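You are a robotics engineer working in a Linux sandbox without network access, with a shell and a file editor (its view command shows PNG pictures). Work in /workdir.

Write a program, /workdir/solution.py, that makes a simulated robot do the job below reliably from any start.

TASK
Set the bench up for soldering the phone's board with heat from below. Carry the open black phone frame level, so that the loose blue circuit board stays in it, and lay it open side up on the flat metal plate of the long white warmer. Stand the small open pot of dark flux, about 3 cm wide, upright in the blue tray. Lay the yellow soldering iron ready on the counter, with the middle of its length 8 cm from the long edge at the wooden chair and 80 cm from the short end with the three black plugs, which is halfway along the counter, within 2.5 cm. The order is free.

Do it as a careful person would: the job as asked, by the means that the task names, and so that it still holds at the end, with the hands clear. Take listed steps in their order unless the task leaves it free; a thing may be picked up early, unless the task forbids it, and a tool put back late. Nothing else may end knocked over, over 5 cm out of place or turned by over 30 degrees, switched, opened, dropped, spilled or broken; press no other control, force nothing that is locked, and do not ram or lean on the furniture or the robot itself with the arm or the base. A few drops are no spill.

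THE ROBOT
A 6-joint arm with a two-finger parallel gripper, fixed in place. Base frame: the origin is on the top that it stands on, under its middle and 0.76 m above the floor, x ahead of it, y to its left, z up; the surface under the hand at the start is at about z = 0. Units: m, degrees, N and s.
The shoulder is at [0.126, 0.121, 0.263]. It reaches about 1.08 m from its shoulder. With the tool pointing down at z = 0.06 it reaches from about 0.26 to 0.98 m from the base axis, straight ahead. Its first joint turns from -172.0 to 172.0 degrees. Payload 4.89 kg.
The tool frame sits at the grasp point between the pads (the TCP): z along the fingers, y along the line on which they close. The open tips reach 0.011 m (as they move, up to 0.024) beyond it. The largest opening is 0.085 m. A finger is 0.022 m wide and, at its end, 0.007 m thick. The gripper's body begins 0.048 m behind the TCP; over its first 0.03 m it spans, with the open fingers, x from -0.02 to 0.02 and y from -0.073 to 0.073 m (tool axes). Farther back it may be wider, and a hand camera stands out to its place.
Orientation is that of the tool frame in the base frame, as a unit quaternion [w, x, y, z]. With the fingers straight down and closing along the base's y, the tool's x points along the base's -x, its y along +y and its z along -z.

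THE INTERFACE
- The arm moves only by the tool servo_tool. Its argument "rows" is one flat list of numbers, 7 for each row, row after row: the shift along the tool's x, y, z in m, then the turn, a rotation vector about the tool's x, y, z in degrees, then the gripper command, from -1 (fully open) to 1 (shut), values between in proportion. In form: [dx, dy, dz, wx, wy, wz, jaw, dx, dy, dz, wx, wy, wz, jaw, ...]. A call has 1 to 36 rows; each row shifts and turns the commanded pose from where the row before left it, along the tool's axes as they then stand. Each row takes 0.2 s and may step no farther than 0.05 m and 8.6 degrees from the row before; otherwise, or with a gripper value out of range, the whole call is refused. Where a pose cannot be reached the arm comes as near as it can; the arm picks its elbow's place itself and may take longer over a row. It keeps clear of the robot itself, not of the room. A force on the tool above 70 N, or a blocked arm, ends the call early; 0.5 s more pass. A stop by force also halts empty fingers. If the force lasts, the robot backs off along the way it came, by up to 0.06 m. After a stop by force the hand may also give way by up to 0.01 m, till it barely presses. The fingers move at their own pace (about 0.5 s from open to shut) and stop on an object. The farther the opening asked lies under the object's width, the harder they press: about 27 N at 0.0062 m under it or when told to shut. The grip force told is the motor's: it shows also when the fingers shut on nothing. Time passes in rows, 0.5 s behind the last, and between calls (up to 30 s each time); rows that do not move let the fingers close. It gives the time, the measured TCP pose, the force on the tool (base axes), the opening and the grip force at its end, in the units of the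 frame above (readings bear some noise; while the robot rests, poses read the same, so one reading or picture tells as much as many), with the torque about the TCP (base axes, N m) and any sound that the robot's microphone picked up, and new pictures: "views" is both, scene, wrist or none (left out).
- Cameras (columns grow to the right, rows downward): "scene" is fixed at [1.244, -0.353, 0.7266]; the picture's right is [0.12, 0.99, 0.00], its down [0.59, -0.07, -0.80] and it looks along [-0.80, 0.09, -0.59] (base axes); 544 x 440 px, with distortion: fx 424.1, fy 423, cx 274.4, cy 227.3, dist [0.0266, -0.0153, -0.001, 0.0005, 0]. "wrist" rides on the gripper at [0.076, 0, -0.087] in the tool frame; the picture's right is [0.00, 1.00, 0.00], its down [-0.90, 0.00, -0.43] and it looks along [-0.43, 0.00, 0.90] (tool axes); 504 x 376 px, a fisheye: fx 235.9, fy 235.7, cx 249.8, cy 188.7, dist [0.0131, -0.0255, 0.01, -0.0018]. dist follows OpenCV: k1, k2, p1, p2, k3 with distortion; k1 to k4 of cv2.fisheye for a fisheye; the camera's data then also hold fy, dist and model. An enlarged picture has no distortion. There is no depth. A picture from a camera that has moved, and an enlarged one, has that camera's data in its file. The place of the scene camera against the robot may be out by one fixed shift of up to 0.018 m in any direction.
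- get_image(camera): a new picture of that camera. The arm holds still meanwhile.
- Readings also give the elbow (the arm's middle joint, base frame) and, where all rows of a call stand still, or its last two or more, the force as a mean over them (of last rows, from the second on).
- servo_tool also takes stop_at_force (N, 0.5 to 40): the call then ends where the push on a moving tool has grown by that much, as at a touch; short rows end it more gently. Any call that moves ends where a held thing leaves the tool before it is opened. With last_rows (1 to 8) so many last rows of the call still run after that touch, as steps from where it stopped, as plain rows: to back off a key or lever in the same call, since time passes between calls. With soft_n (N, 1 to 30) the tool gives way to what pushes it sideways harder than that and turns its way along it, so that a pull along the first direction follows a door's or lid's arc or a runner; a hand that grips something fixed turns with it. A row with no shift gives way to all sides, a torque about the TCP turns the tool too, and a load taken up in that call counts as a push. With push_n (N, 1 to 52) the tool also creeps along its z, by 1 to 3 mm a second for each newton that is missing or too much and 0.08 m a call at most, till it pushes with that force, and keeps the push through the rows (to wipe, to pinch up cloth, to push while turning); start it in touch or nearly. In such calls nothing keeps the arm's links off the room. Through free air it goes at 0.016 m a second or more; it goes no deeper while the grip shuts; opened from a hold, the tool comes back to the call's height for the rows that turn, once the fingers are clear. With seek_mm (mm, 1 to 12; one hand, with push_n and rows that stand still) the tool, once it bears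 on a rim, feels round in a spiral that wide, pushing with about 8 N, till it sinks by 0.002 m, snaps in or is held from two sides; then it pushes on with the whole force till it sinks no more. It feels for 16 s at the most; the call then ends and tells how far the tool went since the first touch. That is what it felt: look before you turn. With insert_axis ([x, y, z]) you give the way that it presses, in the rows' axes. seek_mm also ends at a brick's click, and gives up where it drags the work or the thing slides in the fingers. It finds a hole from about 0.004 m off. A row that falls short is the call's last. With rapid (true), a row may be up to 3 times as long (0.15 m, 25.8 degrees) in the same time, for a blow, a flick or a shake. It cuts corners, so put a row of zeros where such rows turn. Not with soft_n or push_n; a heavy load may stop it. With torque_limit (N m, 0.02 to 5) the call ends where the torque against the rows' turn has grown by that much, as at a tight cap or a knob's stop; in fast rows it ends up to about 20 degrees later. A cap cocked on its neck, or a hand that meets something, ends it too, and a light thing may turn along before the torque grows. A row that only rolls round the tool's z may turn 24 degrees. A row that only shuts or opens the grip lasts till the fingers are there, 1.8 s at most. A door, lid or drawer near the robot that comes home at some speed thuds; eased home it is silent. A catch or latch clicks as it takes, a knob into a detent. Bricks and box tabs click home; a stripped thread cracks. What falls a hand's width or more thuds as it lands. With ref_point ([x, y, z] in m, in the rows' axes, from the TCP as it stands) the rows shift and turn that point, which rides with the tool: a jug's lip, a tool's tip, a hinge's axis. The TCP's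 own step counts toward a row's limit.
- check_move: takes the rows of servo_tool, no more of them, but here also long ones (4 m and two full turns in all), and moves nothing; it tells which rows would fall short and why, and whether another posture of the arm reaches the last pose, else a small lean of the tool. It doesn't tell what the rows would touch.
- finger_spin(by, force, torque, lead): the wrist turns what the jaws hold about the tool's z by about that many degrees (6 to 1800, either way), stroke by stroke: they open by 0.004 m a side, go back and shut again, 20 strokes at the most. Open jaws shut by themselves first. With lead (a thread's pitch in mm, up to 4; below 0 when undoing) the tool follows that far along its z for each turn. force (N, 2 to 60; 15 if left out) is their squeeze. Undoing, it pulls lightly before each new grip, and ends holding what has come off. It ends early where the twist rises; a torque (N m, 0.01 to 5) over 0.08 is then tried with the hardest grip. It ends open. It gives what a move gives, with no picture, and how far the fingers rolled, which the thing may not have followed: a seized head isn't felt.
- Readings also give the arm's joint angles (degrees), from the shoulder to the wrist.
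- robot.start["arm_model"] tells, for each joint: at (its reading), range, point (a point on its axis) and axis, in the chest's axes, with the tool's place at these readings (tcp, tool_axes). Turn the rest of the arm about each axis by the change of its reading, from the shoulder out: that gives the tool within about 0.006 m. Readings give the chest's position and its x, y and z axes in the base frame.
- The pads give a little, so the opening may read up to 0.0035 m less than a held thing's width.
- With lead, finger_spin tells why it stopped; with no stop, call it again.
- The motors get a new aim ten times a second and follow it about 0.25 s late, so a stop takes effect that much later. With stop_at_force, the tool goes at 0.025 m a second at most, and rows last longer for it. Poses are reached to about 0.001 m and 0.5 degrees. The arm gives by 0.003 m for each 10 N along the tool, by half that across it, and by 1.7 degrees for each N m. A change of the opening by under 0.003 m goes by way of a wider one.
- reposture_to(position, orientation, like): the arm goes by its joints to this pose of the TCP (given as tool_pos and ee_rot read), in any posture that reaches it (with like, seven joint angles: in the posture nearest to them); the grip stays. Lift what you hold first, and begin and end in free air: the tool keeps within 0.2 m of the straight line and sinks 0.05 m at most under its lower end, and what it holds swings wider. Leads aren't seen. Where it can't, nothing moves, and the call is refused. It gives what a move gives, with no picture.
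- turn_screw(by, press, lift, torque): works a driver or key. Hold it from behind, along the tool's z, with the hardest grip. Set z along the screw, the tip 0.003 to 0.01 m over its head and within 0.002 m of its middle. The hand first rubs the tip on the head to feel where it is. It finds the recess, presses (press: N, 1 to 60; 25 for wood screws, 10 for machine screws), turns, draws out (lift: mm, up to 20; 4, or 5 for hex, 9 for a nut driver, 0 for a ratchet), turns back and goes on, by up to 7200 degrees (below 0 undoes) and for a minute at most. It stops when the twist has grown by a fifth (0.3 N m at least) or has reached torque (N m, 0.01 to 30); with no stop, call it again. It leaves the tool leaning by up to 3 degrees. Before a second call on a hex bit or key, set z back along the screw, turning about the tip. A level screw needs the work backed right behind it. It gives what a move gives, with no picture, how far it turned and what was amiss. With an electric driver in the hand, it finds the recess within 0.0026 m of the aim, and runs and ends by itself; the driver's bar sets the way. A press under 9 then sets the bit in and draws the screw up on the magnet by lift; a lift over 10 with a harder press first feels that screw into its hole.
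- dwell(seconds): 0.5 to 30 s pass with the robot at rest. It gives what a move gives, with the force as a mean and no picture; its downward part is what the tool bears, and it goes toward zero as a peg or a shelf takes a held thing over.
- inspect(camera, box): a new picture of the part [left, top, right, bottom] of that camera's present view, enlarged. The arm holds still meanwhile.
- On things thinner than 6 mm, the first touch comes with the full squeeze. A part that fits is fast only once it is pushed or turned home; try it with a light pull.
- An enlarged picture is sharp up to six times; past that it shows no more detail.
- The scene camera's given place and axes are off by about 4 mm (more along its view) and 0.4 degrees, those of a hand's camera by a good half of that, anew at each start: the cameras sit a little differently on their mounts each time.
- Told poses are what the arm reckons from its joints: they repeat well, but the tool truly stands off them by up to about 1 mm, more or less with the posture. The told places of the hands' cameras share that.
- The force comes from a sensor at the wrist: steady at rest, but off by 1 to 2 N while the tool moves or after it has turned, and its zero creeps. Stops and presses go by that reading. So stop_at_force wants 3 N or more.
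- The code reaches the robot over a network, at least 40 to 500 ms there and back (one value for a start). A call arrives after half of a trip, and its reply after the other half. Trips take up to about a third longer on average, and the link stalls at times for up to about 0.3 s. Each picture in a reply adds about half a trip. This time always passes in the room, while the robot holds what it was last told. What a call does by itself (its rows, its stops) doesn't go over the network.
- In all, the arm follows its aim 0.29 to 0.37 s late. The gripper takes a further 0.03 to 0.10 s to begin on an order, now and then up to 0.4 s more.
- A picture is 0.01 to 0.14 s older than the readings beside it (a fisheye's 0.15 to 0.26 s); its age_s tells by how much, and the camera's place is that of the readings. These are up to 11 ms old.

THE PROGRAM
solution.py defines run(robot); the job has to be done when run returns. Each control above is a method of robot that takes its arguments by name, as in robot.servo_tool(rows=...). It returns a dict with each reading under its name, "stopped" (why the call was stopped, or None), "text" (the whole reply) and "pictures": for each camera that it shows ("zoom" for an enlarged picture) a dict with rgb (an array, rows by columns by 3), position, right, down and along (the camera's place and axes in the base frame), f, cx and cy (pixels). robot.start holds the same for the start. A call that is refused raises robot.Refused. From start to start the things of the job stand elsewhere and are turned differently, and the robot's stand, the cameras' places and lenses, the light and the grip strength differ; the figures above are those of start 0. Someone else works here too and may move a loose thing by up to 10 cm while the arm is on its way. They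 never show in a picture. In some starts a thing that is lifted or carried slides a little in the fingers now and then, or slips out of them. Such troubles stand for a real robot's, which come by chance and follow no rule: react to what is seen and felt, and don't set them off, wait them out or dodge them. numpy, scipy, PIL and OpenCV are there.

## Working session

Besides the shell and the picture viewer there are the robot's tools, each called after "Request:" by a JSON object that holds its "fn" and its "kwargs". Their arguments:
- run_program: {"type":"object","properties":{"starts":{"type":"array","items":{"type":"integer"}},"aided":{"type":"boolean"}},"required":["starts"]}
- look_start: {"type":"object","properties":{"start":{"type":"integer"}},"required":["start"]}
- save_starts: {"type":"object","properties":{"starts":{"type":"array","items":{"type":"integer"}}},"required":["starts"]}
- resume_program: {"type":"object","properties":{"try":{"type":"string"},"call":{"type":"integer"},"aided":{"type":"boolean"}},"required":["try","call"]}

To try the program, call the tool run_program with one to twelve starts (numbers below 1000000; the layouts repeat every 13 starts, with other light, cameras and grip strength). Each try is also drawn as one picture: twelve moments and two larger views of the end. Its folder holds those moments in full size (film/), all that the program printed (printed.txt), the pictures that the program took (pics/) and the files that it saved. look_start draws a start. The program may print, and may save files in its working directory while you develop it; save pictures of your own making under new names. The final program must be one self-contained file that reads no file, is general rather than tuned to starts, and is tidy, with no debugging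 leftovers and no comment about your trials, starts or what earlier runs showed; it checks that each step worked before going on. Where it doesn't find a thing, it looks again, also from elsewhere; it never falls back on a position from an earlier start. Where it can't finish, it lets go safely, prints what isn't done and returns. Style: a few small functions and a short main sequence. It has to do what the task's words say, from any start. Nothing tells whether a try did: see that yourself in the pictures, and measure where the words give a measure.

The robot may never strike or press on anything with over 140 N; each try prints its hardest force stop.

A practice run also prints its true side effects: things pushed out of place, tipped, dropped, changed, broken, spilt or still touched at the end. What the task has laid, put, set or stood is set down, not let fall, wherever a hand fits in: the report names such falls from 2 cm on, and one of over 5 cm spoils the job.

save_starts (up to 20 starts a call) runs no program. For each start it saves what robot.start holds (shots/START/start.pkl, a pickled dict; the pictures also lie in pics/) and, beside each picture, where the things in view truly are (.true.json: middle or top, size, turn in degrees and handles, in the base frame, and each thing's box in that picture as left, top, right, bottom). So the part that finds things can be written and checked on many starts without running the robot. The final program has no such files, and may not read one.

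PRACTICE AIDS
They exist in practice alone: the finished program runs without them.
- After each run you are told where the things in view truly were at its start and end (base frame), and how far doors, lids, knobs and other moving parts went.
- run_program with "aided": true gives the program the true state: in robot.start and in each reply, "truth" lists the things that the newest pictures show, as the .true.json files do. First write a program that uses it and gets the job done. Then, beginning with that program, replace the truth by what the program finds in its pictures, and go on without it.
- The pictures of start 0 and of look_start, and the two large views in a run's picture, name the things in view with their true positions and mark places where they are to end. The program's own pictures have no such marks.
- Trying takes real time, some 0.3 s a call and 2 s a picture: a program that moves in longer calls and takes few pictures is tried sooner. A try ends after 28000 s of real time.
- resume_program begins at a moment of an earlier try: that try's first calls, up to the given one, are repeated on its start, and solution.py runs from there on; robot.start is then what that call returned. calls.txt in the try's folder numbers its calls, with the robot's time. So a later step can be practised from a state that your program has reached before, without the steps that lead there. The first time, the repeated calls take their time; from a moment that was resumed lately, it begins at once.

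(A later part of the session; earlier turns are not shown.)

View /workdir/tmp/m0.png

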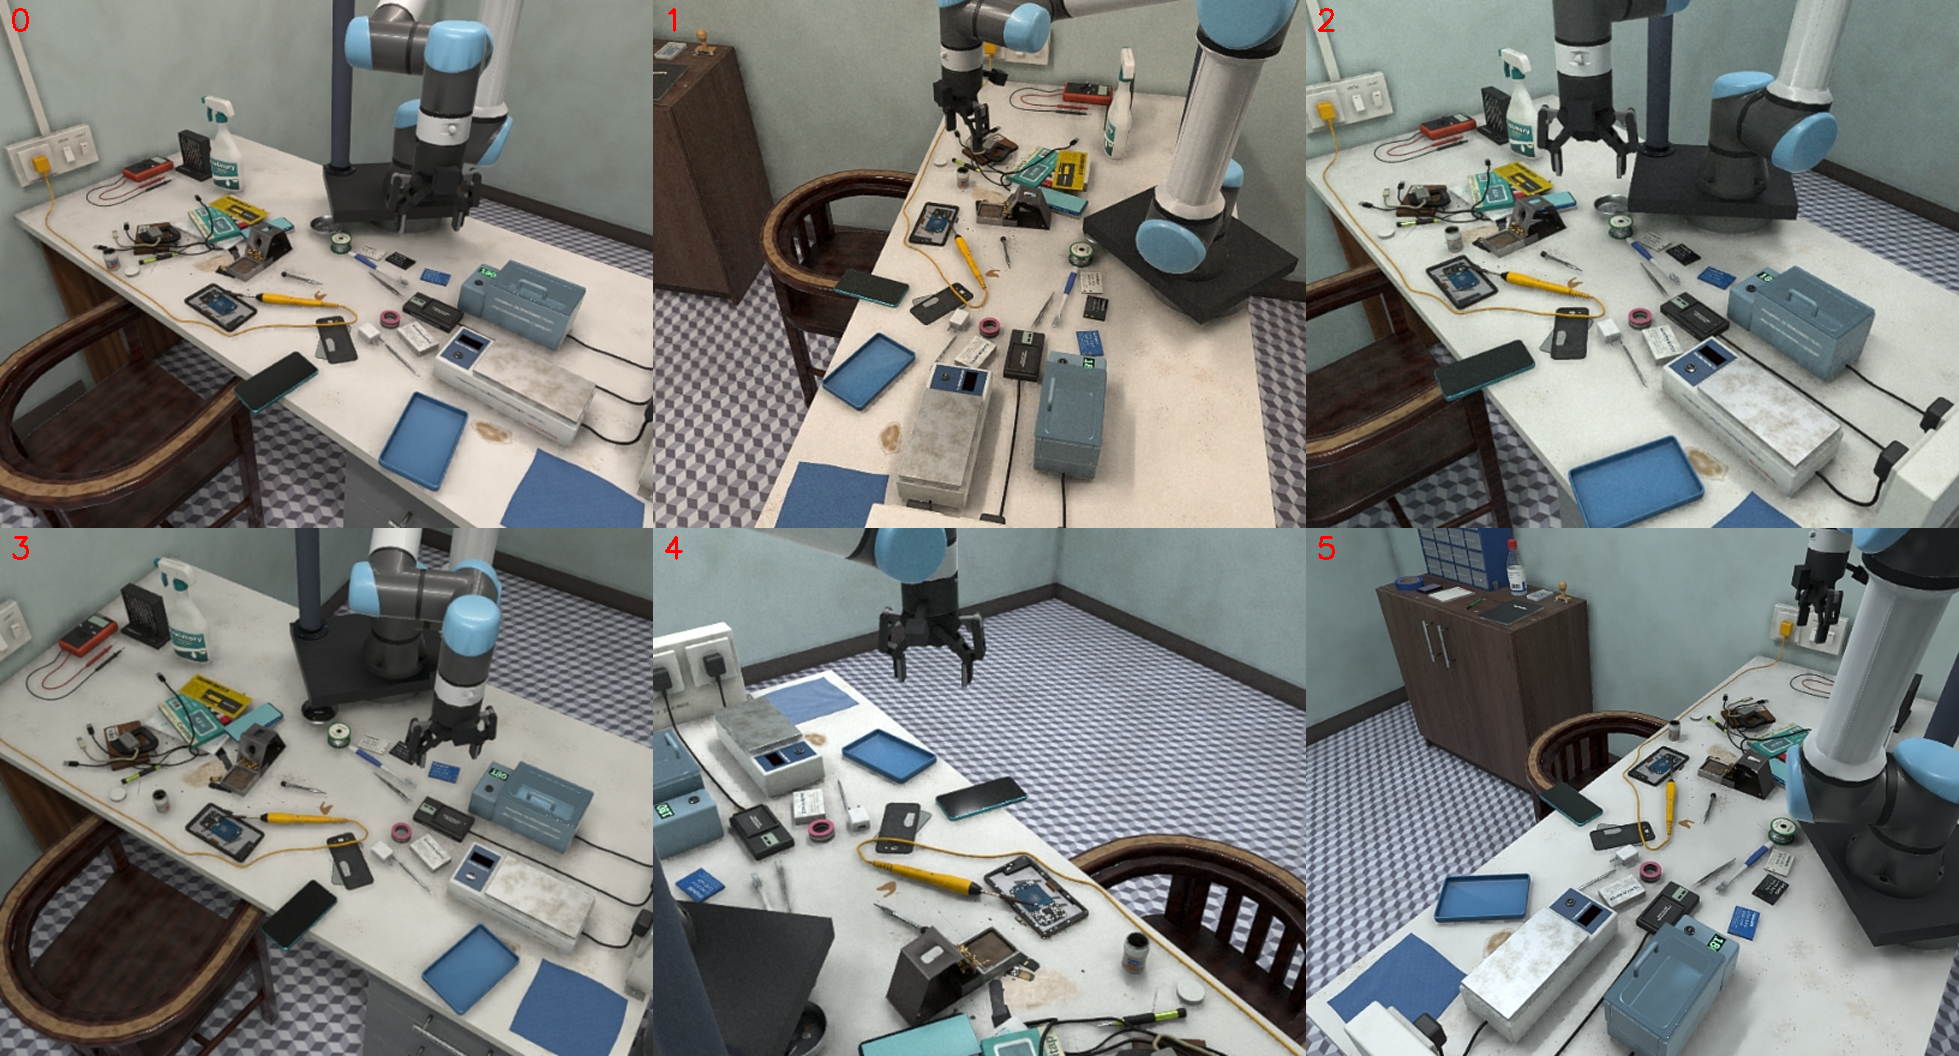

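View /workdir/tmp/m1.png

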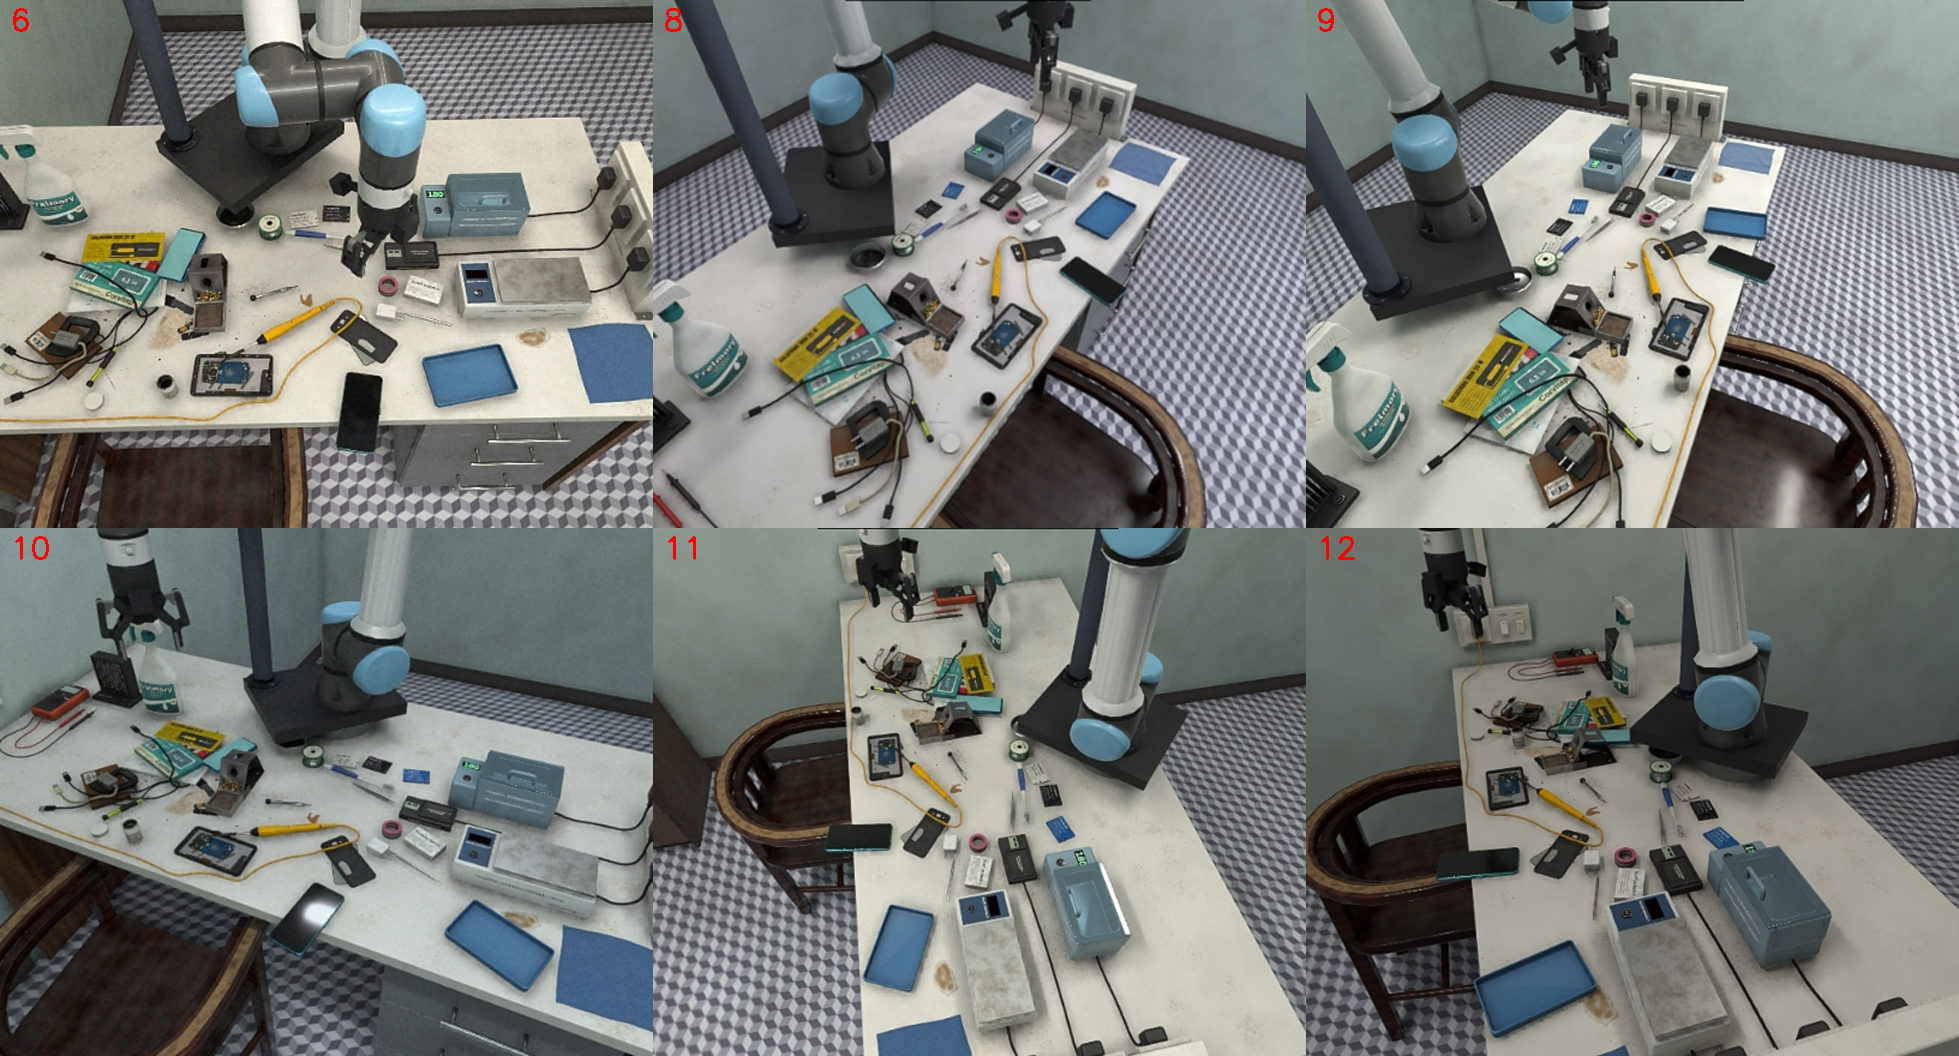

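```bash
cd /workdir; cat > lib0.py <<'EOF'
import numpy as np, cv2, pickle
from scipy.spatial.transform import Rotation as Rot

def rot_of(q):
    return Rot.from_quat([q[1], q[2], q[3], q[0]])

def down(yaw, pitch=0.0):
    """tool pointing down; yaw 0 = start orientation; pitch tilts about tool y"""
    return Rot.from_euler('z', yaw, degrees=True) * Rot.from_quat([0, 1, 0, 0]) * Rot.from_euler('y', pitch, degrees=True)

class Arm:
    def __init__(s, robot):
        s.r = robot; s.last = robot.start; s.jaw = -1.0
        s.p = np.array(s.last['tool_pos'], float); s.R = rot_of(s.last['ee_rot'])
    def rows(s, p, R, step, turn):
        p = np.array(p, float)
        rv = (s.R.inv() * R).as_rotvec()
        n = int(max(1, np.ceil(np.linalg.norm(p - s.p) / step), np.ceil(np.degrees(np.linalg.norm(rv)) / turn)))
        out = []; Rk = s.R
        for k in range(n):
            out.append(list(Rk.inv().apply((p - s.p) / n)) + list(np.degrees(rv / n)) + [s.jaw])
            Rk = Rk * Rot.from_rotvec(rv / n)
        return out
    def go(s, p, R=None, step=0.045, turn=8.0, jaw=None, **kw):
        R = s.R if R is None else R
        if jaw is not None: s.jaw = jaw
        rows = s.rows(p, R, step, turn)
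        for i in range(0, len(rows), 36):
            s.last = s.r.servo_tool(rows=[float(x) for r in rows[i:i+36] for x in r], **kw)
            if s.last['stopped']: print('stopped', s.last['stopped']); break
        s.p = np.array(s.last['tool_pos'], float); s.R = rot_of(s.last['ee_rot'])
        return s.last
EOF
cat lib0.py > solution.py; cat >> solution.py <<'EOF'

def run(robot):
    a = Arm(robot)
    shots = []
    def snap(name, zoom=True):
        r = robot.get_image(camera='wrist')
        shots.append((name, r))
        if zoom:
            z = robot.inspect(camera='wrist', box=[250-84, 188-63, 250+84, 188+63])
            shots.append((name + '_z', z))
            print(name, z['text'])
    def over(x, y, h, yaw):
        R = down(yaw, 25.5)
        print(R.apply([-0.43, 0, 0.9]))
        p = np.array([x, y, h]) - R.apply([0.076, 0, -0.087])
        r = a.go(p, R); print(r['text'])
    over(0.368, -0.488, 0.30, -45); snap('frame')
    over(0.365, -0.366, 0.40, -45); snap('iron')
    over(0.192, -0.75, 0.30, -45); snap('pot')
    over(0.683, 0.064, 0.40, -45); snap('plate')
    over(0.745, -0.135, 0.35, -45); snap('tray')
    over(0.45, -0.25, 0.65, -45); snap('all')
    pickle.dump(shots, open('shots.pkl', 'wb'))
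EOF
```

```text
(no output)
```

Request:
{"fn": "run_program", "kwargs": {"starts": [0], "aided": true}}

```text
start 0: the program ran to its end; ended at 24 s after 18 calls; force stops 0; side effects: none; picture: runs/002_start0/film.png
truly, at the start (base frame, m): phone frame middle [0.368, -0.488, 0.003], turned 43.0 degrees; warming plate top [0.683, 0.064, 0.066], turned 45.0 degrees; small flux pot middle [0.192, -0.75, 0.024], turned -86.0 degrees; blue parts tray top [0.745, -0.135, 0.003], turned 145.0 degrees; yellow soldering iron middle [0.365, -0.366, 0.011], turned -104.0 degrees; repair counter top [0.304, -0.488, 0.0], turned 45.0 degrees; warmer key middle [0.612, -0.043, 0.056], slid to -0.0 (shut 0.0, open 0.002); white wipes box middle [0.516, -0.089, 0.009], turned 23.0 degrees; steel pry rod middle [0.564, -0.132, 0.003], turned 27.0 degrees; white wall charger middle [0.5, -0.179, 0.011], turned 30.0 degrees; striped tape roll middle [0.455, -0.132, 0.009], turned 45.0 degrees; bath start key middle [0.427, 0.058, 0.072], slid to -0.0 (shut 0.0, open 0.002); battery charger middle [0.439, -0.036, 0.012], turned 45.0 degrees; bath lid middle [0.488, 0.149, 0.103], turned to -0.0 degrees (shut 0.0, open 100.0); screen warmer middle [0.66, 0.04, 0.033], turned 45.0 degrees; black back cover middle [0.493, -0.251, 0.003], turned 7.0 degrees
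truly, at the end (base frame, m): phone frame middle [0.368, -0.488, 0.003], turned 43.0 degrees; warming plate top [0.683, 0.064, 0.066], turned 45.0 degrees; small flux pot middle [0.192, -0.75, 0.024], turned -86.0 degrees; blue parts tray top [0.745, -0.135, 0.003], turned 145.0 degrees; yellow soldering iron middle [0.365, -0.366, 0.011], turned -104.0 degrees; repair counter top [0.304, -0.488, 0.0], turned 45.0 degrees
truly, parts that move: warmer key slides from 0 (shut) to 2 (open) mm: -0 at the start, -0 to -0 on the way, -0 at the end; bath start key slides from 0 (shut) to 2 (open) mm: -0 at the start, -0 to -0 on the way, -0 at the end; bath lid turns from 0 (shut) to 100 (open) degrees: -0 at the start, -0 to -0 on the way, -0 at the end
ft_torque: [0.5, 0.23, -0.05]
width: 0.0852
finger_force: 0.1
joint angles: [-61.9, 17.9, 0.0, 89.9, 83.4, 96.9, -15.4]
elbow: [0.1281, -0.112, 0.668]
joints allow a turn about the tool's z of: [190.0, -160.0]
chest position: [-0.0, 0.0001, 0.263]
chest axes: [[1.0, 0.0, 0.0], [0.0, 1.0, 0.0], [0.0, 0.0, 1.0]]
iron 2.80 times; it has an f, cx and cy of its own
[ 4.60810984e-04 -4.60810984e-04 -9.97446528e-01]
time: 11.1
tool_pos: [0.215, -0.7725, 0.1904]
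ee_rot: [-0.204, 0.374, 0.901, 0.082]
contact_force: [1.6, -3.4, -0.4]
ft_torque: [0.45, 0.21, -0.09]
width: 0.0852
finger_force: 0.1
joint angles: [-83.7, 63.3, 0.0, 28.2, 71.3, 105.7, -35.7]
elbow: [0.109, -0.377, 0.454]
joints allow a turn about the tool's z of: [210.0, -140.0]
chest position: [-0.0, 0.0001, 0.263]
chest axes: [[1.0, 0.0, 0.0], [0.0, 1.0, 0.0], [0.0, 0.0, 1.0]]
pot 2.80 times; it has an f, cx and cy of its own
[ 4.60810984e-04 -4.60810984e-04 -9.97446528e-01]
time: 17.1
tool_pos: [0.7035, 0.0436, 0.2904]
ee_rot: [-0.206, 0.373, 0.901, 0.083]
contact_force: [1.2, -3.4, -0.2]
ft_torque: [0.43, 0.12, -0.09]
width: 0.0852
finger_force: 0.0
joint angles: [-13.1, 32.6, 0.0, 68.4, 78.7, 77.0, 29.3]
elbow: [0.2851, -0.0451, 0.621]
joints allow a turn about the tool's z of: [140.0, -200.0]
chest position: [-0.0, 0.0001, 0.263]
chest axes: [[1.0, 0.0001, 0.0], [-0.0001, 1.0, 0.0], [0.0, 0.0, 1.0]]
plate 2.80 times; it has an f, cx and cy of its own
[ 4.60810984e-04 -4.60810984e-04 -9.97446528e-01]
time: 19.7
tool_pos: [0.7676, -0.1583, 0.2384]
ee_rot: [-0.202, 0.372, 0.902, 0.087]
contact_force: [1.6, -2.5, 0.0]
ft_torque: [0.29, 0.15, -0.02]
width: 0.0852
finger_force: 0.1
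joint angles: [-26.1, 49.3, 0.0, 47.0, 72.1, 81.7, 17.1]
elbow: [0.3519, -0.135, 0.54]
joints allow a turn about the tool's z of: [150.0, -190.0]
chest position: [-0.0, -0.0, 0.263]
chest axes: [[1.0, -0.0002, 0.0], [0.0002, 1.0, 0.0], [0.0, 0.0, 1.0]]
tray 2.80 times; it has an f, cx and cy of its own
[ 4.60810984e-04 -4.60810984e-04 -9.97446528e-01]
time: 23.4
tool_pos: [0.472, -0.2715, 0.5391]
ee_rot: [-0.205, 0.374, 0.9, 0.086]
contact_force: [1.6, -2.8, -0.6]
ft_torque: [0.4, 0.2, -0.05]
width: 0.0852
finger_force: 0.1
joint angles: [-48.4, 16.6, 0.0, 54.0, 44.9, 91.4, -3.0]
elbow: [0.1461, -0.0861, 0.6699]
joints allow a turn about the tool's z of: [170.0, -170.0]
chest position: [-0.0, 0.0001, 0.263]
chest axes: [[1.0, -0.0001, 0.0], [0.0001, 1.0, 0.0], [0.0, 0.0, 1.0]]
all 2.80 times; it has an f, cx and cy of its own
```

```bash
cd /workdir; ls -R runs/002_start0 | head -70; cat runs/002_start0/calls.txt; head -40 runs/002_start0/printed.txt; cat runs/002_start0/pics/*zoom*.json | head -c 900
```

```text
runs/002_start0:
calls.txt
film
film.png
pics
printed.txt
shots.pkl
solution.py

runs/002_start0/film:
00_0s.png
01_0s.png
02_7s.png
03_7s.png
04_7s.png
05_17s.png
06_17s.png
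07_23s.png
08_23s.png
09_23s.png
10_24s.png
11_24s.png

runs/002_start0/pics:
000_scene.json
000_scene.png
000_wrist.json
000_wrist.png
002_wrist.json
002_wrist.png
003_zoom.json
003_zoom.png
006_wrist.json
006_wrist.png
007_zoom.json
007_zoom.png
009_wrist.json
009_wrist.png
010_zoom.json
010_zoom.png
013_wrist.json
013_wrist.png
014_zoom.json
014_zoom.png
016_wrist.json
016_wrist.png
017_zoom.json
017_zoom.png
020_wrist.json
020_wrist.png
021_zoom.json
021_zoom.png
1 3.6 s servo_tool
2 3.9 s get_image
3 4.2 s inspect
4 6.8 s servo_tool
5 7.0 s get_image
6 7.3 s inspect
7 11.1 s servo_tool
8 11.4 s get_image
9 11.7 s inspect
10 17.1 s servo_tool
11 17.3 s get_image
12 17.6 s inspect
13 19.7 s servo_tool
14 19.9 s get_image
15 20.3 s inspect
16 23.4 s servo_tool
17 23.6 s get_image
18 23.9 s inspect
[ 4.60810984e-04 -4.60810984e-04 -9.97446528e-01]
time: 3.6
tool_pos: [0.3906, -0.51, 0.1894]
ee_rot: [-0.206, 0.373, 0.901, 0.085]
contact_force: [1.0, -3.0, -0.8]
ft_torque: [0.42, 0.12, -0.08]
width: 0.0852
finger_force: 0.0
joint angles: [-66.1, 35.8, 0.0, 78.1, 89.7, 99.1, -19.2]
elbow: [0.167, -0.2251, 0.6079]
joints allow a turn about the tool's z of: [190.0, -150.0]
chest position: [-0.0, 0.0001, 0.263]
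chest axes: [[1.0, 0.0, 0.0], [0.0, 1.0, 0.0], [0.0, 0.0, 1.0]]
frame 2.80 times; it has an f, cx and cy of its own
[ 4.60810984e-04 -4.60810984e-04 -9.97446528e-01]
time: 6.8
tool_pos: [0.3857, -0.3881, 0.288]
ee_rot: [-0.201, 0.373, 0.902, 0.085]
contact_force: [1.8, -3.6, -0.6]
ft_torque: [0.5, 0.23, -0.05]
width: 0.0852
finger_force: 0.1
joint angles: [-61.9, 17.9, 0.0, 89.9, 83.4, 96.9, -15.4]
elbow: [0.1281, -0.112, 0.668]
joints allow a turn about the tool's z of: [190.0, -160.0]
chest position: [-0.0, 0.0001, 0.263]
chest axes: [[1.0, 0.0, 0.0], [0.0, 1.0, 0.0], [0.0, 0.0, 1.0]]
iron 2.80 times; it has an f, cx and cy of its own
[ 4.60810984e-04 -4.60810984e-04 -9.97446528e-01]
time: 11.1
tool_pos: [0.215, -0.7725, 0.1904]
ee_rot: [-0.204, 0.374, 0.901, 0.082]
contact_force: [1.6, -3.4, -0.4]
ft_torque: [0.45, 0.21, -0.09]
width: 0.0852
finger_force: 0.1
joint angles: [-83.7, 63.3, 0.0, 28.2, 71.3, 105.7, -35.7]
elbow: [0.109, -0.377, 0.454]
joints allow a turn about the tool's z of: [210.0, -140.0]
chest position: [-0.0, 0.0001, 0.263]
{"position": [0.3697, -0.4883, 0.2999], "right": [0.7064, 0.7078, -0.0013], "down": [0.7078, -0.7064, -0.0051], "along": [-0.0045, 0.0027, -1.0], "f": 661.2, "cx": 251.3, "cy": 254.0, "age_s": 0.187}{"position": [0.3637, -0.3659, 0.398], "right": [0.7065, 0.7077, 0.0027], "down": [0.7077, -0.7065, 0.0046], "along": [0.0051, -0.0013, -1.0], "f": 661.2, "cx": 251.3, "cy": 254.0, "age_s": 0.189}{"position": [0.1936, -0.7495, 0.3006], "right": [0.7078, 0.7064, -0.0044], "down": [0.7064, -0.7078, 0.0013], "along": [-0.0022, -0.0041, -1.0], "f": 661.2, "cx": 251.3, "cy": 254.0, "age_s": 0.207}{"position": [0.6827, 0.0653, 0.4009], "right": [0.7067, 0.7075, -0.0016], "down": [0.7075, -0.7067, -0.0035], "along": [-0.0036, 0.0013, -1.0], "f":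 661.2, "cx": 251.3, "cy": 254.0, "age_s": 0.198}{"position": [0.7455, -0.1357, 0.3484], "right": [0.7062, 0.708, 0.0047], "down": [0.708, -0.7062, 0.0019], 
```

```bash
cd /workdir; cat > mont.py <<'EOF'
import sys, cv2, numpy as np
def mont(files, out, cols=3, scale=1.3, labels=None):
    ims=[]
    for i,f in enumerate(files):
        im = cv2.imread(f) if isinstance(f,str) else f.copy()
        if im.ndim==2: im=cv2.cvtColor(im,cv2.COLOR_GRAY2BGR)
        im=cv2.resize(im,None,fx=scale,fy=scale,interpolation=cv2.INTER_CUBIC)
        lab = labels[i] if labels else (f.split('/')[-1] if isinstance(f,str) else str(i))
        cv2.putText(im,str(lab),(5,18),0,0.55,(0,0,255),2); ims.append(im)
    H=max(i.shape[0] for i in ims); W=max(i.shape[1] for i in ims)
    rows=(len(ims)+cols-1)//cols
    M=np.zeros((rows*H,cols*W,3),np.uint8)
    for i,im in enumerate(ims): M[i//cols*H:i//cols*H+im.shape[0], i%cols*W:i%cols*W+im.shape[1]]=im
    cv2.imwrite(out,M)
if __name__=='__main__':
    mont(sys.argv[4:],sys.argv[1],int(sys.argv[2]),float(sys.argv[3]))
EOF
python3 mont.py tmp/a.png 3 1.3 runs/002_start0/pics/*zoom.png; python3 mont.py tmp/b.png 3 1.3 runs/002_start0/pics/0{02,06,09,13,16,20}_wrist.png
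```

```text
(no output)
```

View /workdir/tmp/a.png

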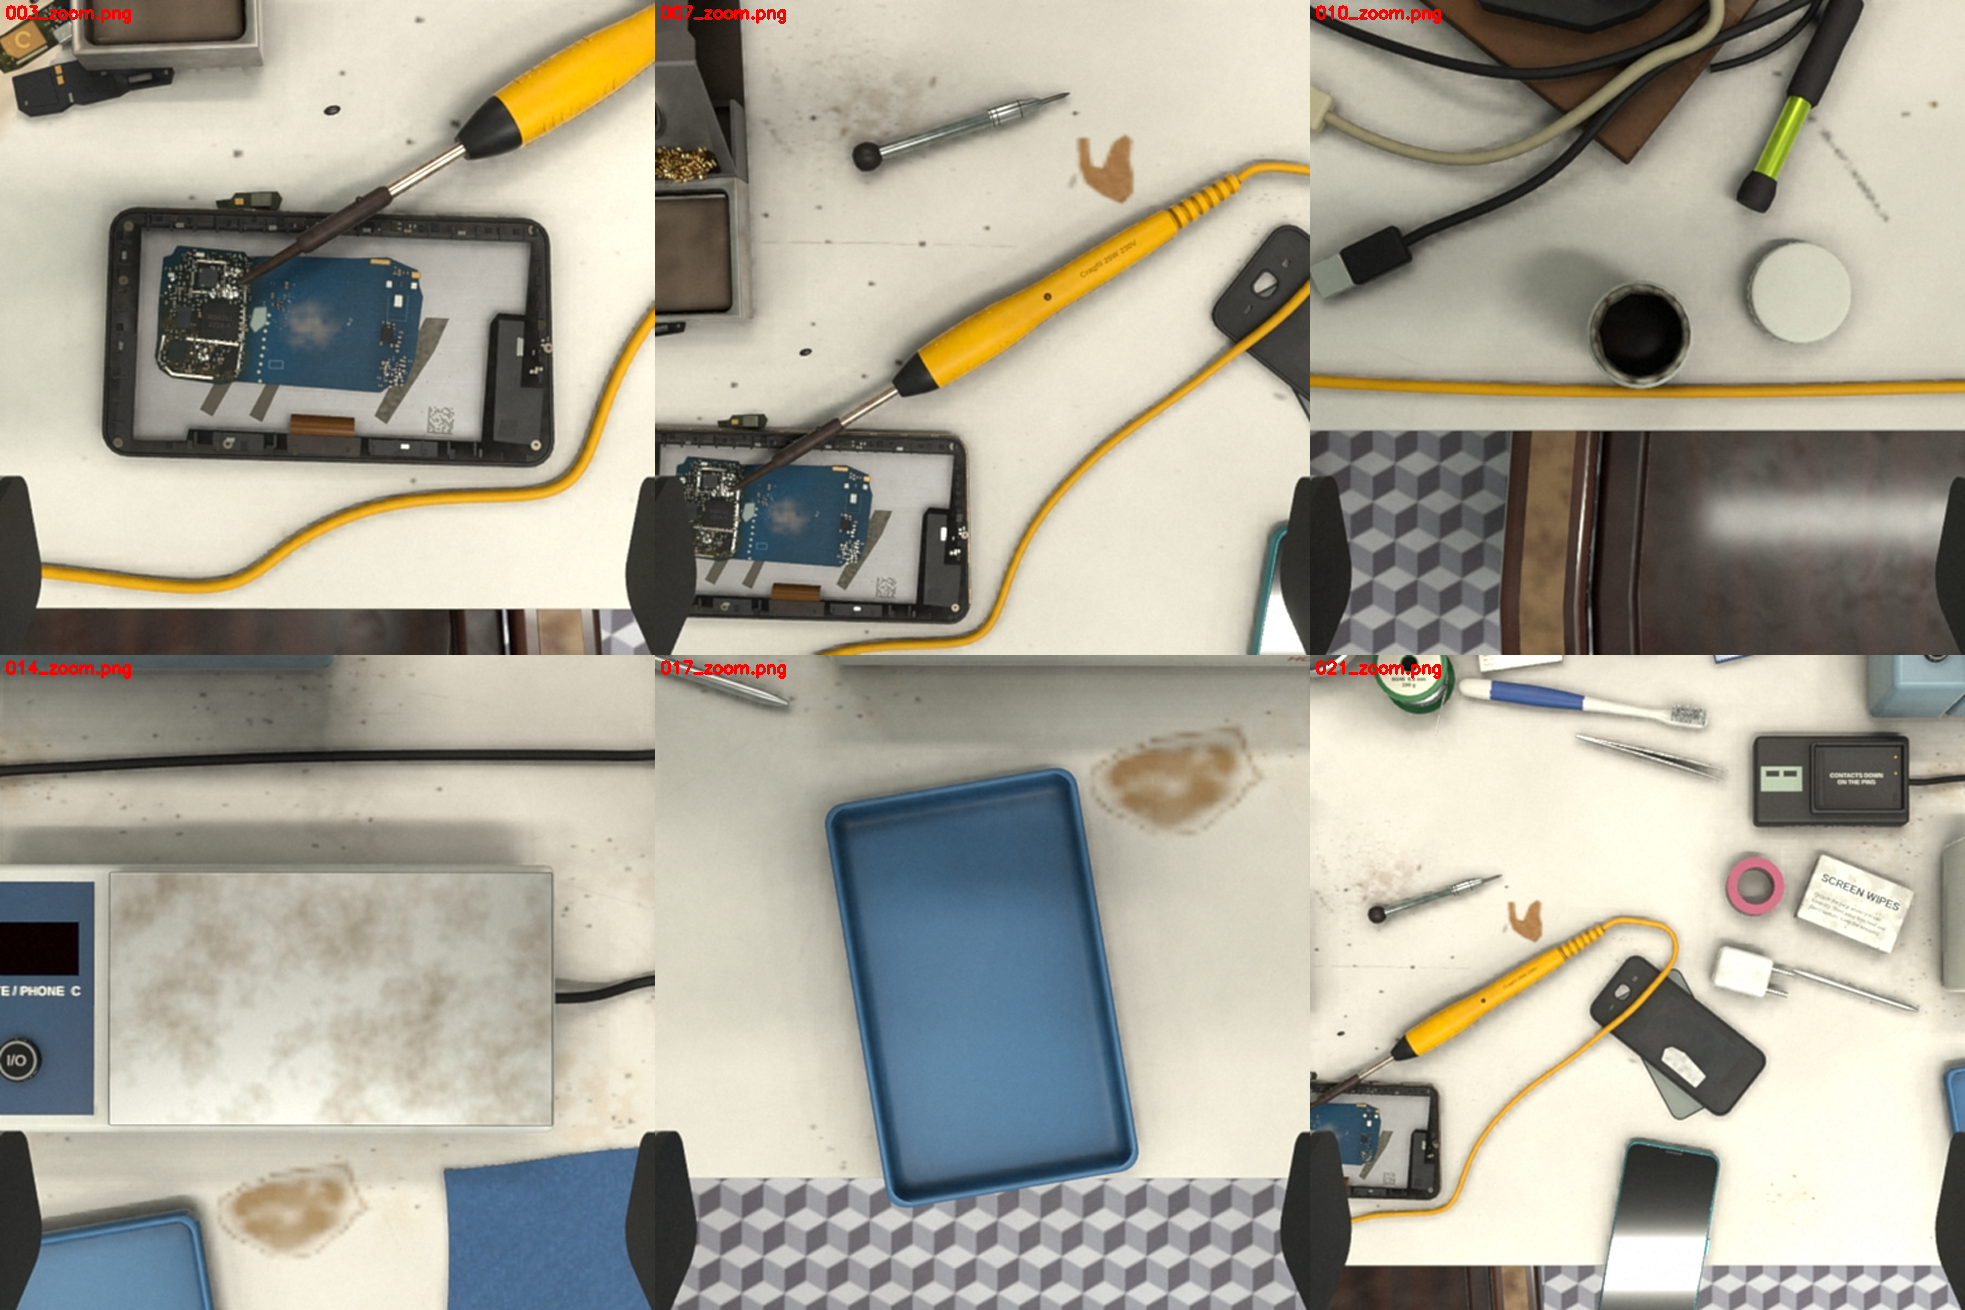

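View /workdir/tmp/b.png

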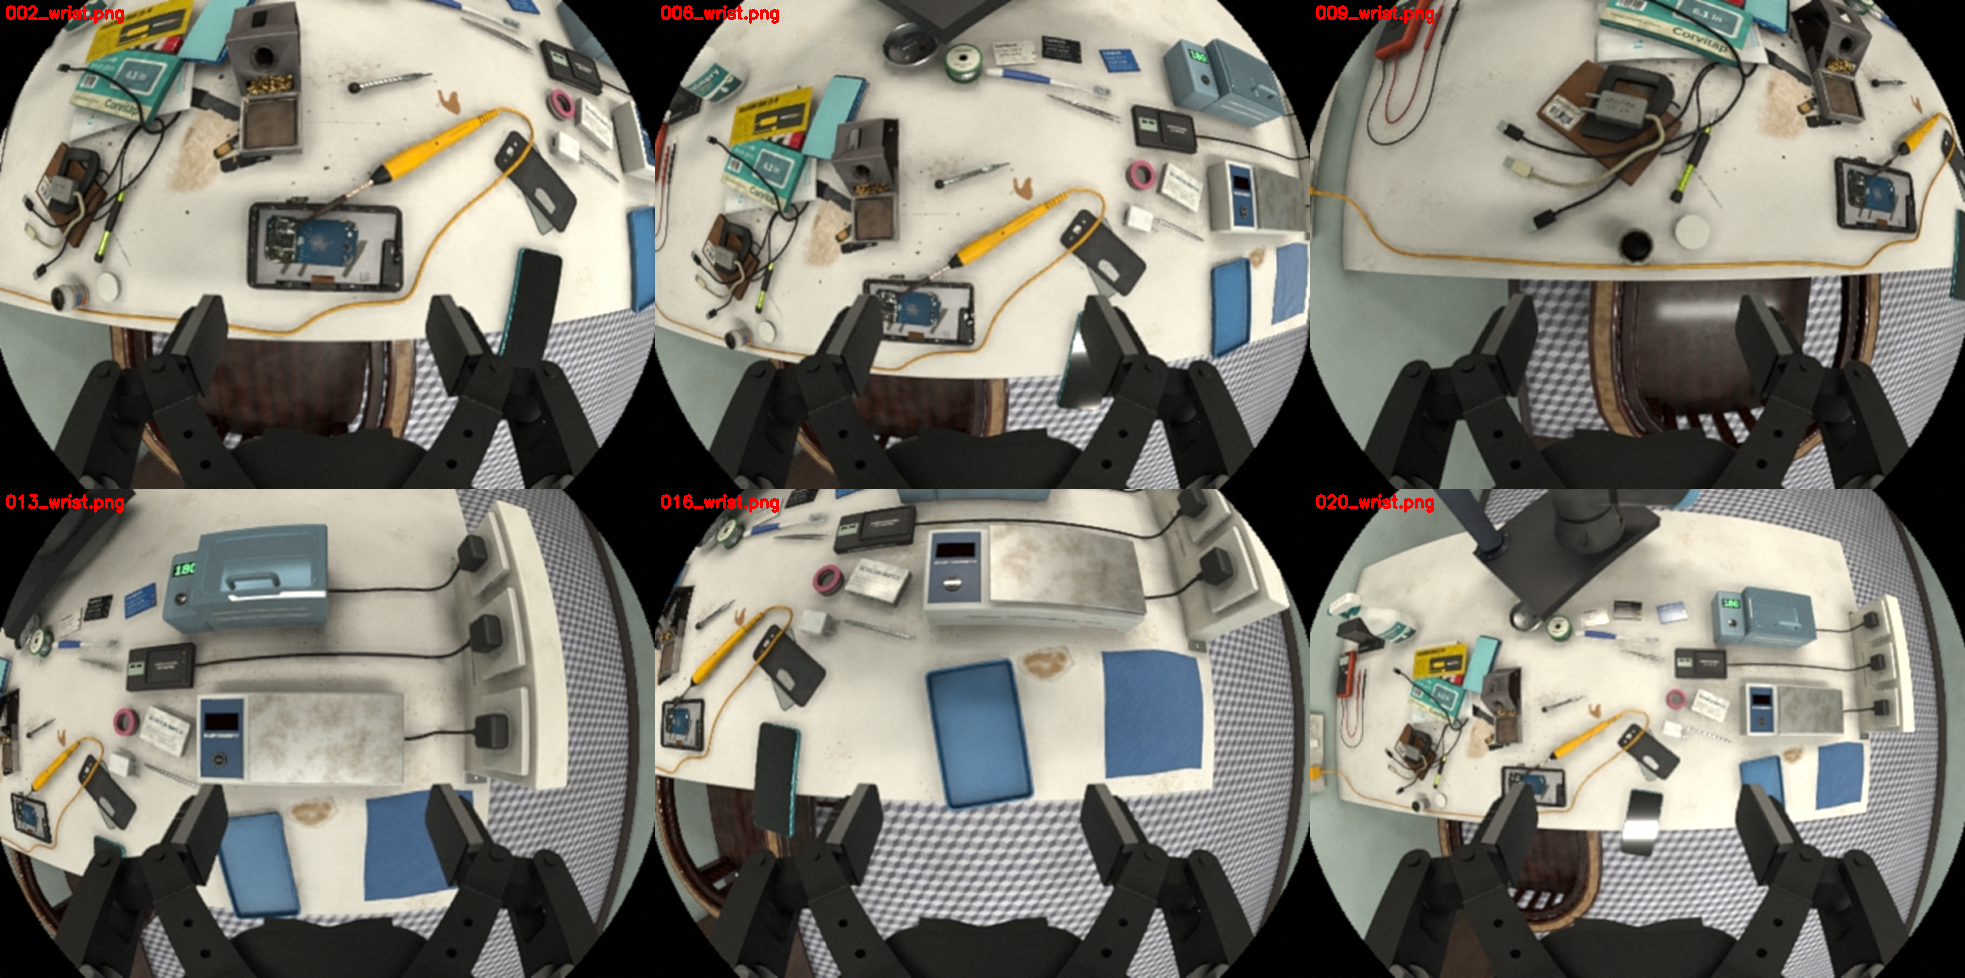

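```bash
cd /workdir; cat lib0.py > solution.py; cat >> solution.py <<'EOF'

def run(robot):
    a = Arm(robot)
    def T(r, name):
        for t in r.get('truth', []) if not isinstance(r.get('truth'), dict) else r['truth']['things']:
            if t['name'] == name: return t
    print(type(robot.start['truth']), str(robot.start['truth'])[:300])
    def look(target, dist, yaw, pitch, half=60):
        R = down(yaw, pitch)
        d = R.apply([-0.43, 0, 0.903])
        p = np.array(target) - d * dist - R.apply([0.076, 0, -0.087])
        r = a.go(p, R); print(p, r['tool_pos'])
        robot.inspect(camera='wrist', box=[250-half, 188-half, 250+half, 188+half])
    # iron: grasp at handle
    c = np.array([0.365, -0.366, 0.011]); ax = np.array([np.cos(np.radians(76)), np.sin(np.radians(76)), 0])
    g = c + 0.02 * ax
    R = down(76 - 180)
    a.go([g[0], g[1], 0.15], R, jaw=0.0); print(a.last['text'])
    a.go([g[0], g[1], 0.06], R, views='wrist'); print(a.last['text'])
    a.go([g[0], g[1], 0.026], R, step=0.01, views='both'); print(a.last['text'])
    a.go(a.p, jaw=1.0); print(a.last['text'])
    r = robot.dwell(seconds=1.0); print(r['text'])
    a.go([g[0], g[1], 0.07], R, step=0.01, views='both'); print(a.last['text'])
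    r = robot.dwell(seconds=1.0); print(r['text'])
    robot.inspect(camera='scene', box=[120, 170, 340, 330])
    R2 = down(52 - 180)
    g2 = g + np.array([-0.707, 0.707, 0]) * 0.005
    a.go([g2[0], g2[1], 0.07], R2, step=0.01, turn=4, views='both'); print(a.last['text'])
    robot.inspect(camera='scene', box=[120, 170, 340, 330])
    a.go([g2[0], g2[1], 0.02], R2, step=0.005, stop_at_force=4, views='both'); print(a.last['text'])
    a.go(a.p, jaw=0.0); print(a.last['text'])
    a.go([g2[0], g2[1], 0.15], R2, views='both'); print(a.last['text'])
    robot.inspect(camera='scene', box=[120, 170, 340, 330])
    a.jaw = -1
    F = [0.368, -0.488, 0.003]
    look([0.39, -0.42, 0], 0.45, -45, 25.5, 100)
    look(F, 0.2, -47, 25.5, 95)
    look(F, 0.22, -47, -15, 85)
    look(F, 0.22, 133, -15, 85)
    look(F, 0.22, 43, -15, 70)
EOF
```

```text
(no output)
```

Request:
{"fn": "run_program", "kwargs": {"starts": [0], "aided": true}}

```text
start 0: the program ran to its end; ended at 39 s after 24 calls; force stops 0; side effects: none; picture: runs/003_start0/film.png
truly, at the start (base frame, m): phone frame middle [0.368, -0.488, 0.003], turned 43.0 degrees; warming plate top [0.683, 0.064, 0.066], turned 45.0 degrees; small flux pot middle [0.192, -0.75, 0.024], turned -86.0 degrees; blue parts tray top [0.745, -0.135, 0.003], turned 145.0 degrees; yellow soldering iron middle [0.365, -0.366, 0.011], turned -104.0 degrees; repair counter top [0.304, -0.488, 0.0], turned 45.0 degrees; warmer key middle [0.612, -0.043, 0.056], slid to -0.0 (shut 0.0, open 0.002); white wipes box middle [0.516, -0.089, 0.009], turned 23.0 degrees; steel pry rod middle [0.564, -0.132, 0.003], turned 27.0 degrees; white wall charger middle [0.5, -0.179, 0.011], turned 30.0 degrees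; striped tape roll middle [0.455, -0.132, 0.009], turned 45.0 degrees; bath start key middle [0.427, 0.058, 0.072], slid to -0.0 (shut 0.0, open 0.002); battery charger middle [0.439, -0.036, 0.012], turned 45.0 degrees; bath lid middle [0.488, 0.149, 0.103], turned to -0.0 degrees (shut 0.0, open 100.0); screen warmer middle [0.66, 0.04, 0.033], turned 45.0 degrees; black back cover middle [0.493, -0.251, 0.003], turned 7.0 degrees
truly, at the end (base frame, m): phone frame middle [0.368, -0.488, 0.003], turned 43.0 degrees; warming plate top [0.683, 0.064, 0.066], turned 45.0 degrees; small flux pot middle [0.192, -0.75, 0.024], turned -86.0 degrees; blue parts tray top [0.745, -0.135, 0.003], turned 145.0 degrees; yellow soldering iron middle [0.356, -0.359, 0.011], turned -124.0 degrees; repair counter top [0.304, -0.488, 0.0], turned 45.0 degrees; blue circuit board middle [0.353, -0.493, 0.004], turned 41.0 degrees; tiny port board middle [0.313, -0.474, 0.001], turned 45.0 degrees; burnt flux crumb middle [0.311, -0.431, 0.001], turned 60.0 degrees; black speaker module middle [0.245, -0.483, 0.002], turned 58.0 degrees; burnt brown sponge middle [0.24, -0.439, 0.01]; green charging board middle [0.22, -0.484, 0.001], turned 77.0 degrees; yellow cord middle [0.249, -0.659, 0.007]; brass wool middle [0.21, -0.409, 0.025], turned 47.0 degrees; grey iron stand middle [0.198, -0.401, 0.039], turned 47.0 degrees; silver precision screwdriver middle [0.29, -0.304, 0.005], turned 63.0 degrees
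truly, parts that move: warmer key slides from 0 (shut) to 2 (open) mm: -0 at the start, -0 to -0 on the way, -0 at the end; bath start key slides from 0 (shut) to 2 (open) mm: -0 at the start, -0 to -0 on the way, -0 at the end; bath lid turns from 0 (shut) to 100 (open) degrees: -0 at the start, -0 to -0 on the way, -0 at the end
lbow: [0.133, -0.142, 0.6569]
chest position: [-0.0, 0.0001, 0.263]
chest axes: [[1.0, 0.0, 0.0], [0.0, 1.0, 0.0], [0.0, 0.0, 1.0]]
time: 15.8
tool_pos: [0.3663, -0.3431, 0.0699]
ee_rot: [0.0, 0.897, 0.442, 0.0]
contact_force: [1.8, -5.0, -4.1]
ft_torque: [0.62, 0.19, 0.08]
width: 0.0216
finger_force: 27.2
joint angles: [-65.2, 21.6, 0.0, 130.5, 152.1, 90.0, 62.5]
elbow: [0.1319, -0.1388, 0.658]
joints allow a turn about the tool's z of: [110.0, -230.0]
chest position: [-0.0, 0.0001, 0.263]
chest axes: [[1.0, 0.0, 0.0], [0.0, 1.0, 0.0], [0.0, 0.0, 1.0]]
stopped stopped in row 10: the force on the tool changed by as much as was asked; the commanded pose now lies on the row's line, as far along as the tool got
time: 19.3
tool_pos: [0.3668, -0.3432, 0.0266]
ee_rot: [0.0, 0.899, 0.438, 0.0]
contact_force: [0.1, -0.2, 1.0]
ft_torque: [0.03, -0.01, 0.02]
width: 0.0211
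finger_force: 26.9
joint angles: [-65.1, 28.7, 0.0, 130.9, 159.6, 90.0, 62.9]
elbow: [0.152, -0.182, 0.636]
joints allow a turn about the tool's z of: [110.0, -230.0]
chest position: [-0.0, 0.0001, 0.263]
chest axes: [[1.0, 0.0, 0.0], [0.0, 1.0, 0.0], [0.0, 0.0, 1.0]]
stopped in row 10: the force on the tool changed by as much as was asked; the commanded pose now lies on the row's line, as far along as the tool got
time: 20.7
tool_pos: [0.3668, -0.3432, 0.0266]
ee_rot: [-0.001, 0.899, 0.438, 0.0]
contact_force: [-0.1, -0.2, 0.3]
mean force: [-0.24, -0.21, 0.44]
ft_torque: [0.02, 0.0, 0.0]
width: 0.0428
finger_force: 0.0
joint angles: [-65.1, 28.7, 0.0, 130.9, 159.6, 90.1, 62.9]
elbow: [0.152, -0.182, 0.636]
joints allow a turn about the tool's z of: [110.0, -230.0]
chest position: [-0.0, 0.0001, 0.263]
chest axes: [[1.0, 0.0, 0.0], [0.0, 1.0, 0.0], [0.0, 0.0, 1.0]]
time: 22.1
tool_pos: [0.3659, -0.3423, 0.15]
ee_rot: [0.001, 0.899, 0.438, 0.0]
contact_force: [0.1, 0.3, 0.3]
ft_torque: [-0.05, 0.02, -0.03]
width: 0.0428
finger_force: 0.1
joint angles: [-65.2, 10.1, 0.0, 127.6, 137.8, 90.0, 62.9]
elbow: [0.0981, -0.064, 0.6808]
joints allow a turn about the tool's z of: [110.0, -230.0]
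chest position: [-0.0, 0.0001, 0.263]
chest axes: [[1.0, 0.0, 0.0], [0.0, 1.0, 0.0], [0.0, 0.0, 1.0]]
[ 0.41222433 -0.44222433  0.33882566] [0.4126, -0.4422, 0.3383]
[ 0.38932608 -0.51086942  0.09178709] [0.3879, -0.5099, 0.0919]
[ 0.3360375  -0.45372441  0.10604124] [0.3362, -0.4535, 0.1057]
[ 0.3999625  -0.52227559  0.10604124] [0.4007, -0.5228, 0.1058]
[ 0.33372441 -0.5199625   0.10604124] [0.3859, -0.5226, 0.1057]
```

```bash
cd /workdir; ls runs/003_start0/pics | grep png; grep -v -E "chest|elbow|joint" runs/003_start0/printed.txt | head -70; python3 mont.py tmp/a.png 3 1.3 $(ls runs/003_start0/pics/*zoom.png | head -4);  python3 mont.py tmp/b.png 2 1.8 $(ls runs/003_start0/pics/*zoom.png | tail -4)
```

```text
000_scene.png
000_wrist.png
002_wrist.png
003_scene.png
003_wrist.png
006_scene.png
006_wrist.png
008_zoom.png
009_scene.png
009_wrist.png
010_zoom.png
011_scene.png
011_wrist.png
013_scene.png
013_wrist.png
014_zoom.png
016_zoom.png
019_zoom.png
021_zoom.png
024_zoom.png
026_zoom.png
<class 'list'> [{'name': 'phone frame', 'centre': [0.368, -0.488, 0.003], 'size': [0.156, 0.086, 0.007], 'yaw': 43.0, 'tilt': 0, 'foot_top_z': [0.0, 0.007]}, {'name': 'warming plate', 'top': [0.683, 0.064, 0.066], 'size': [0.17, 0.096], 'yaw': 45.0}, {'name': 'small flux pot', 'centre': [0.192, -0.75, 0.024], 'siz
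time: 3.3
tool_pos: [0.3697, -0.3467, 0.1502]
ee_rot: [0.002, 0.788, 0.616, 0.001]
contact_force: [1.0, -4.3, -3.6]
ft_torque: [0.52, 0.12, 0.07]
width: 0.0428
finger_force: 0.0
time: 4.8
tool_pos: [0.3702, -0.3461, 0.0597]
ee_rot: [-0.002, 0.788, 0.616, -0.003]
contact_force: [1.4, -4.3, -2.6]
ft_torque: [0.5, 0.14, 0.06]
width: 0.0428
finger_force: 0.0
time: 6.5
tool_pos: [0.3696, -0.3469, 0.0262]
ee_rot: [0.001, 0.787, 0.616, 0.0]
contact_force: [1.6, -4.4, -3.0]
ft_torque: [0.56, 0.18, 0.1]
width: 0.0428
finger_force: 0.0
time: 8.0
tool_pos: [0.3695, -0.3469, 0.0264]
ee_rot: [0.001, 0.787, 0.616, 0.0]
contact_force: [1.5, -4.8, -2.7]
mean force: [1.48, -4.8, -2.71]
ft_torque: [0.59, 0.18, 0.08]
width: 0.0216
finger_force: 27.1
time: 9.7
tool_pos: [0.3696, -0.3469, 0.0264]
ee_rot: [0.001, 0.787, 0.616, 0.0]
contact_force: [1.7, -4.7, -2.3]
mean force: [1.55, -4.81, -2.59]
ft_torque: [0.57, 0.2, 0.08]
width: 0.0216
finger_force: 26.8
time: 11.5
tool_pos: [0.3696, -0.3466, 0.0698]
ee_rot: [-0.001, 0.79, 0.613, 0.003]
contact_force: [0.9, -4.4, -3.8]
ft_torque: [0.53, 0.09, 0.05]
width: 0.0216
finger_force: 27.1
time: 13.5
tool_pos: [0.3696, -0.3468, 0.0698]
ee_rot: [-0.001, 0.79, 0.613, 0.003]
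contact_force: [1.2, -4.4, -4.2]
mean force: [1.33, -4.43, -3.97]
ft_torque: [0.52, 0.14, 0.05]
width: 0.0216
finger_force: 26.8
time: 15.8
tool_pos: [0.3663, -0.3431, 0.0699]
ee_rot: [0.0, 0.897, 0.442, 0.0]
contact_force: [1.8, -5.0, -4.1]
ft_torque: [0.62, 0.19, 0.08]
width: 0.0216
finger_force: 27.2
stopped stopped in row 10: the force on the tool changed by as much as was asked; the commanded pose now lies on the row's line, as far along as the tool got
time: 19.3
tool_pos: [0.3668, -0.3432, 0.0266]
ee_rot: [0.0, 0.899, 0.438, 0.0]
contact_force: [0.1, -0.2, 1.0]
ft_torque: [0.03, -0.01, 0.02]
width: 0.0211
finger_force: 26.9
stopped in row 10: the force on the tool changed by as much as was asked; the commanded pose now lies on the row's line, as far along as the tool got
time: 20.7
```

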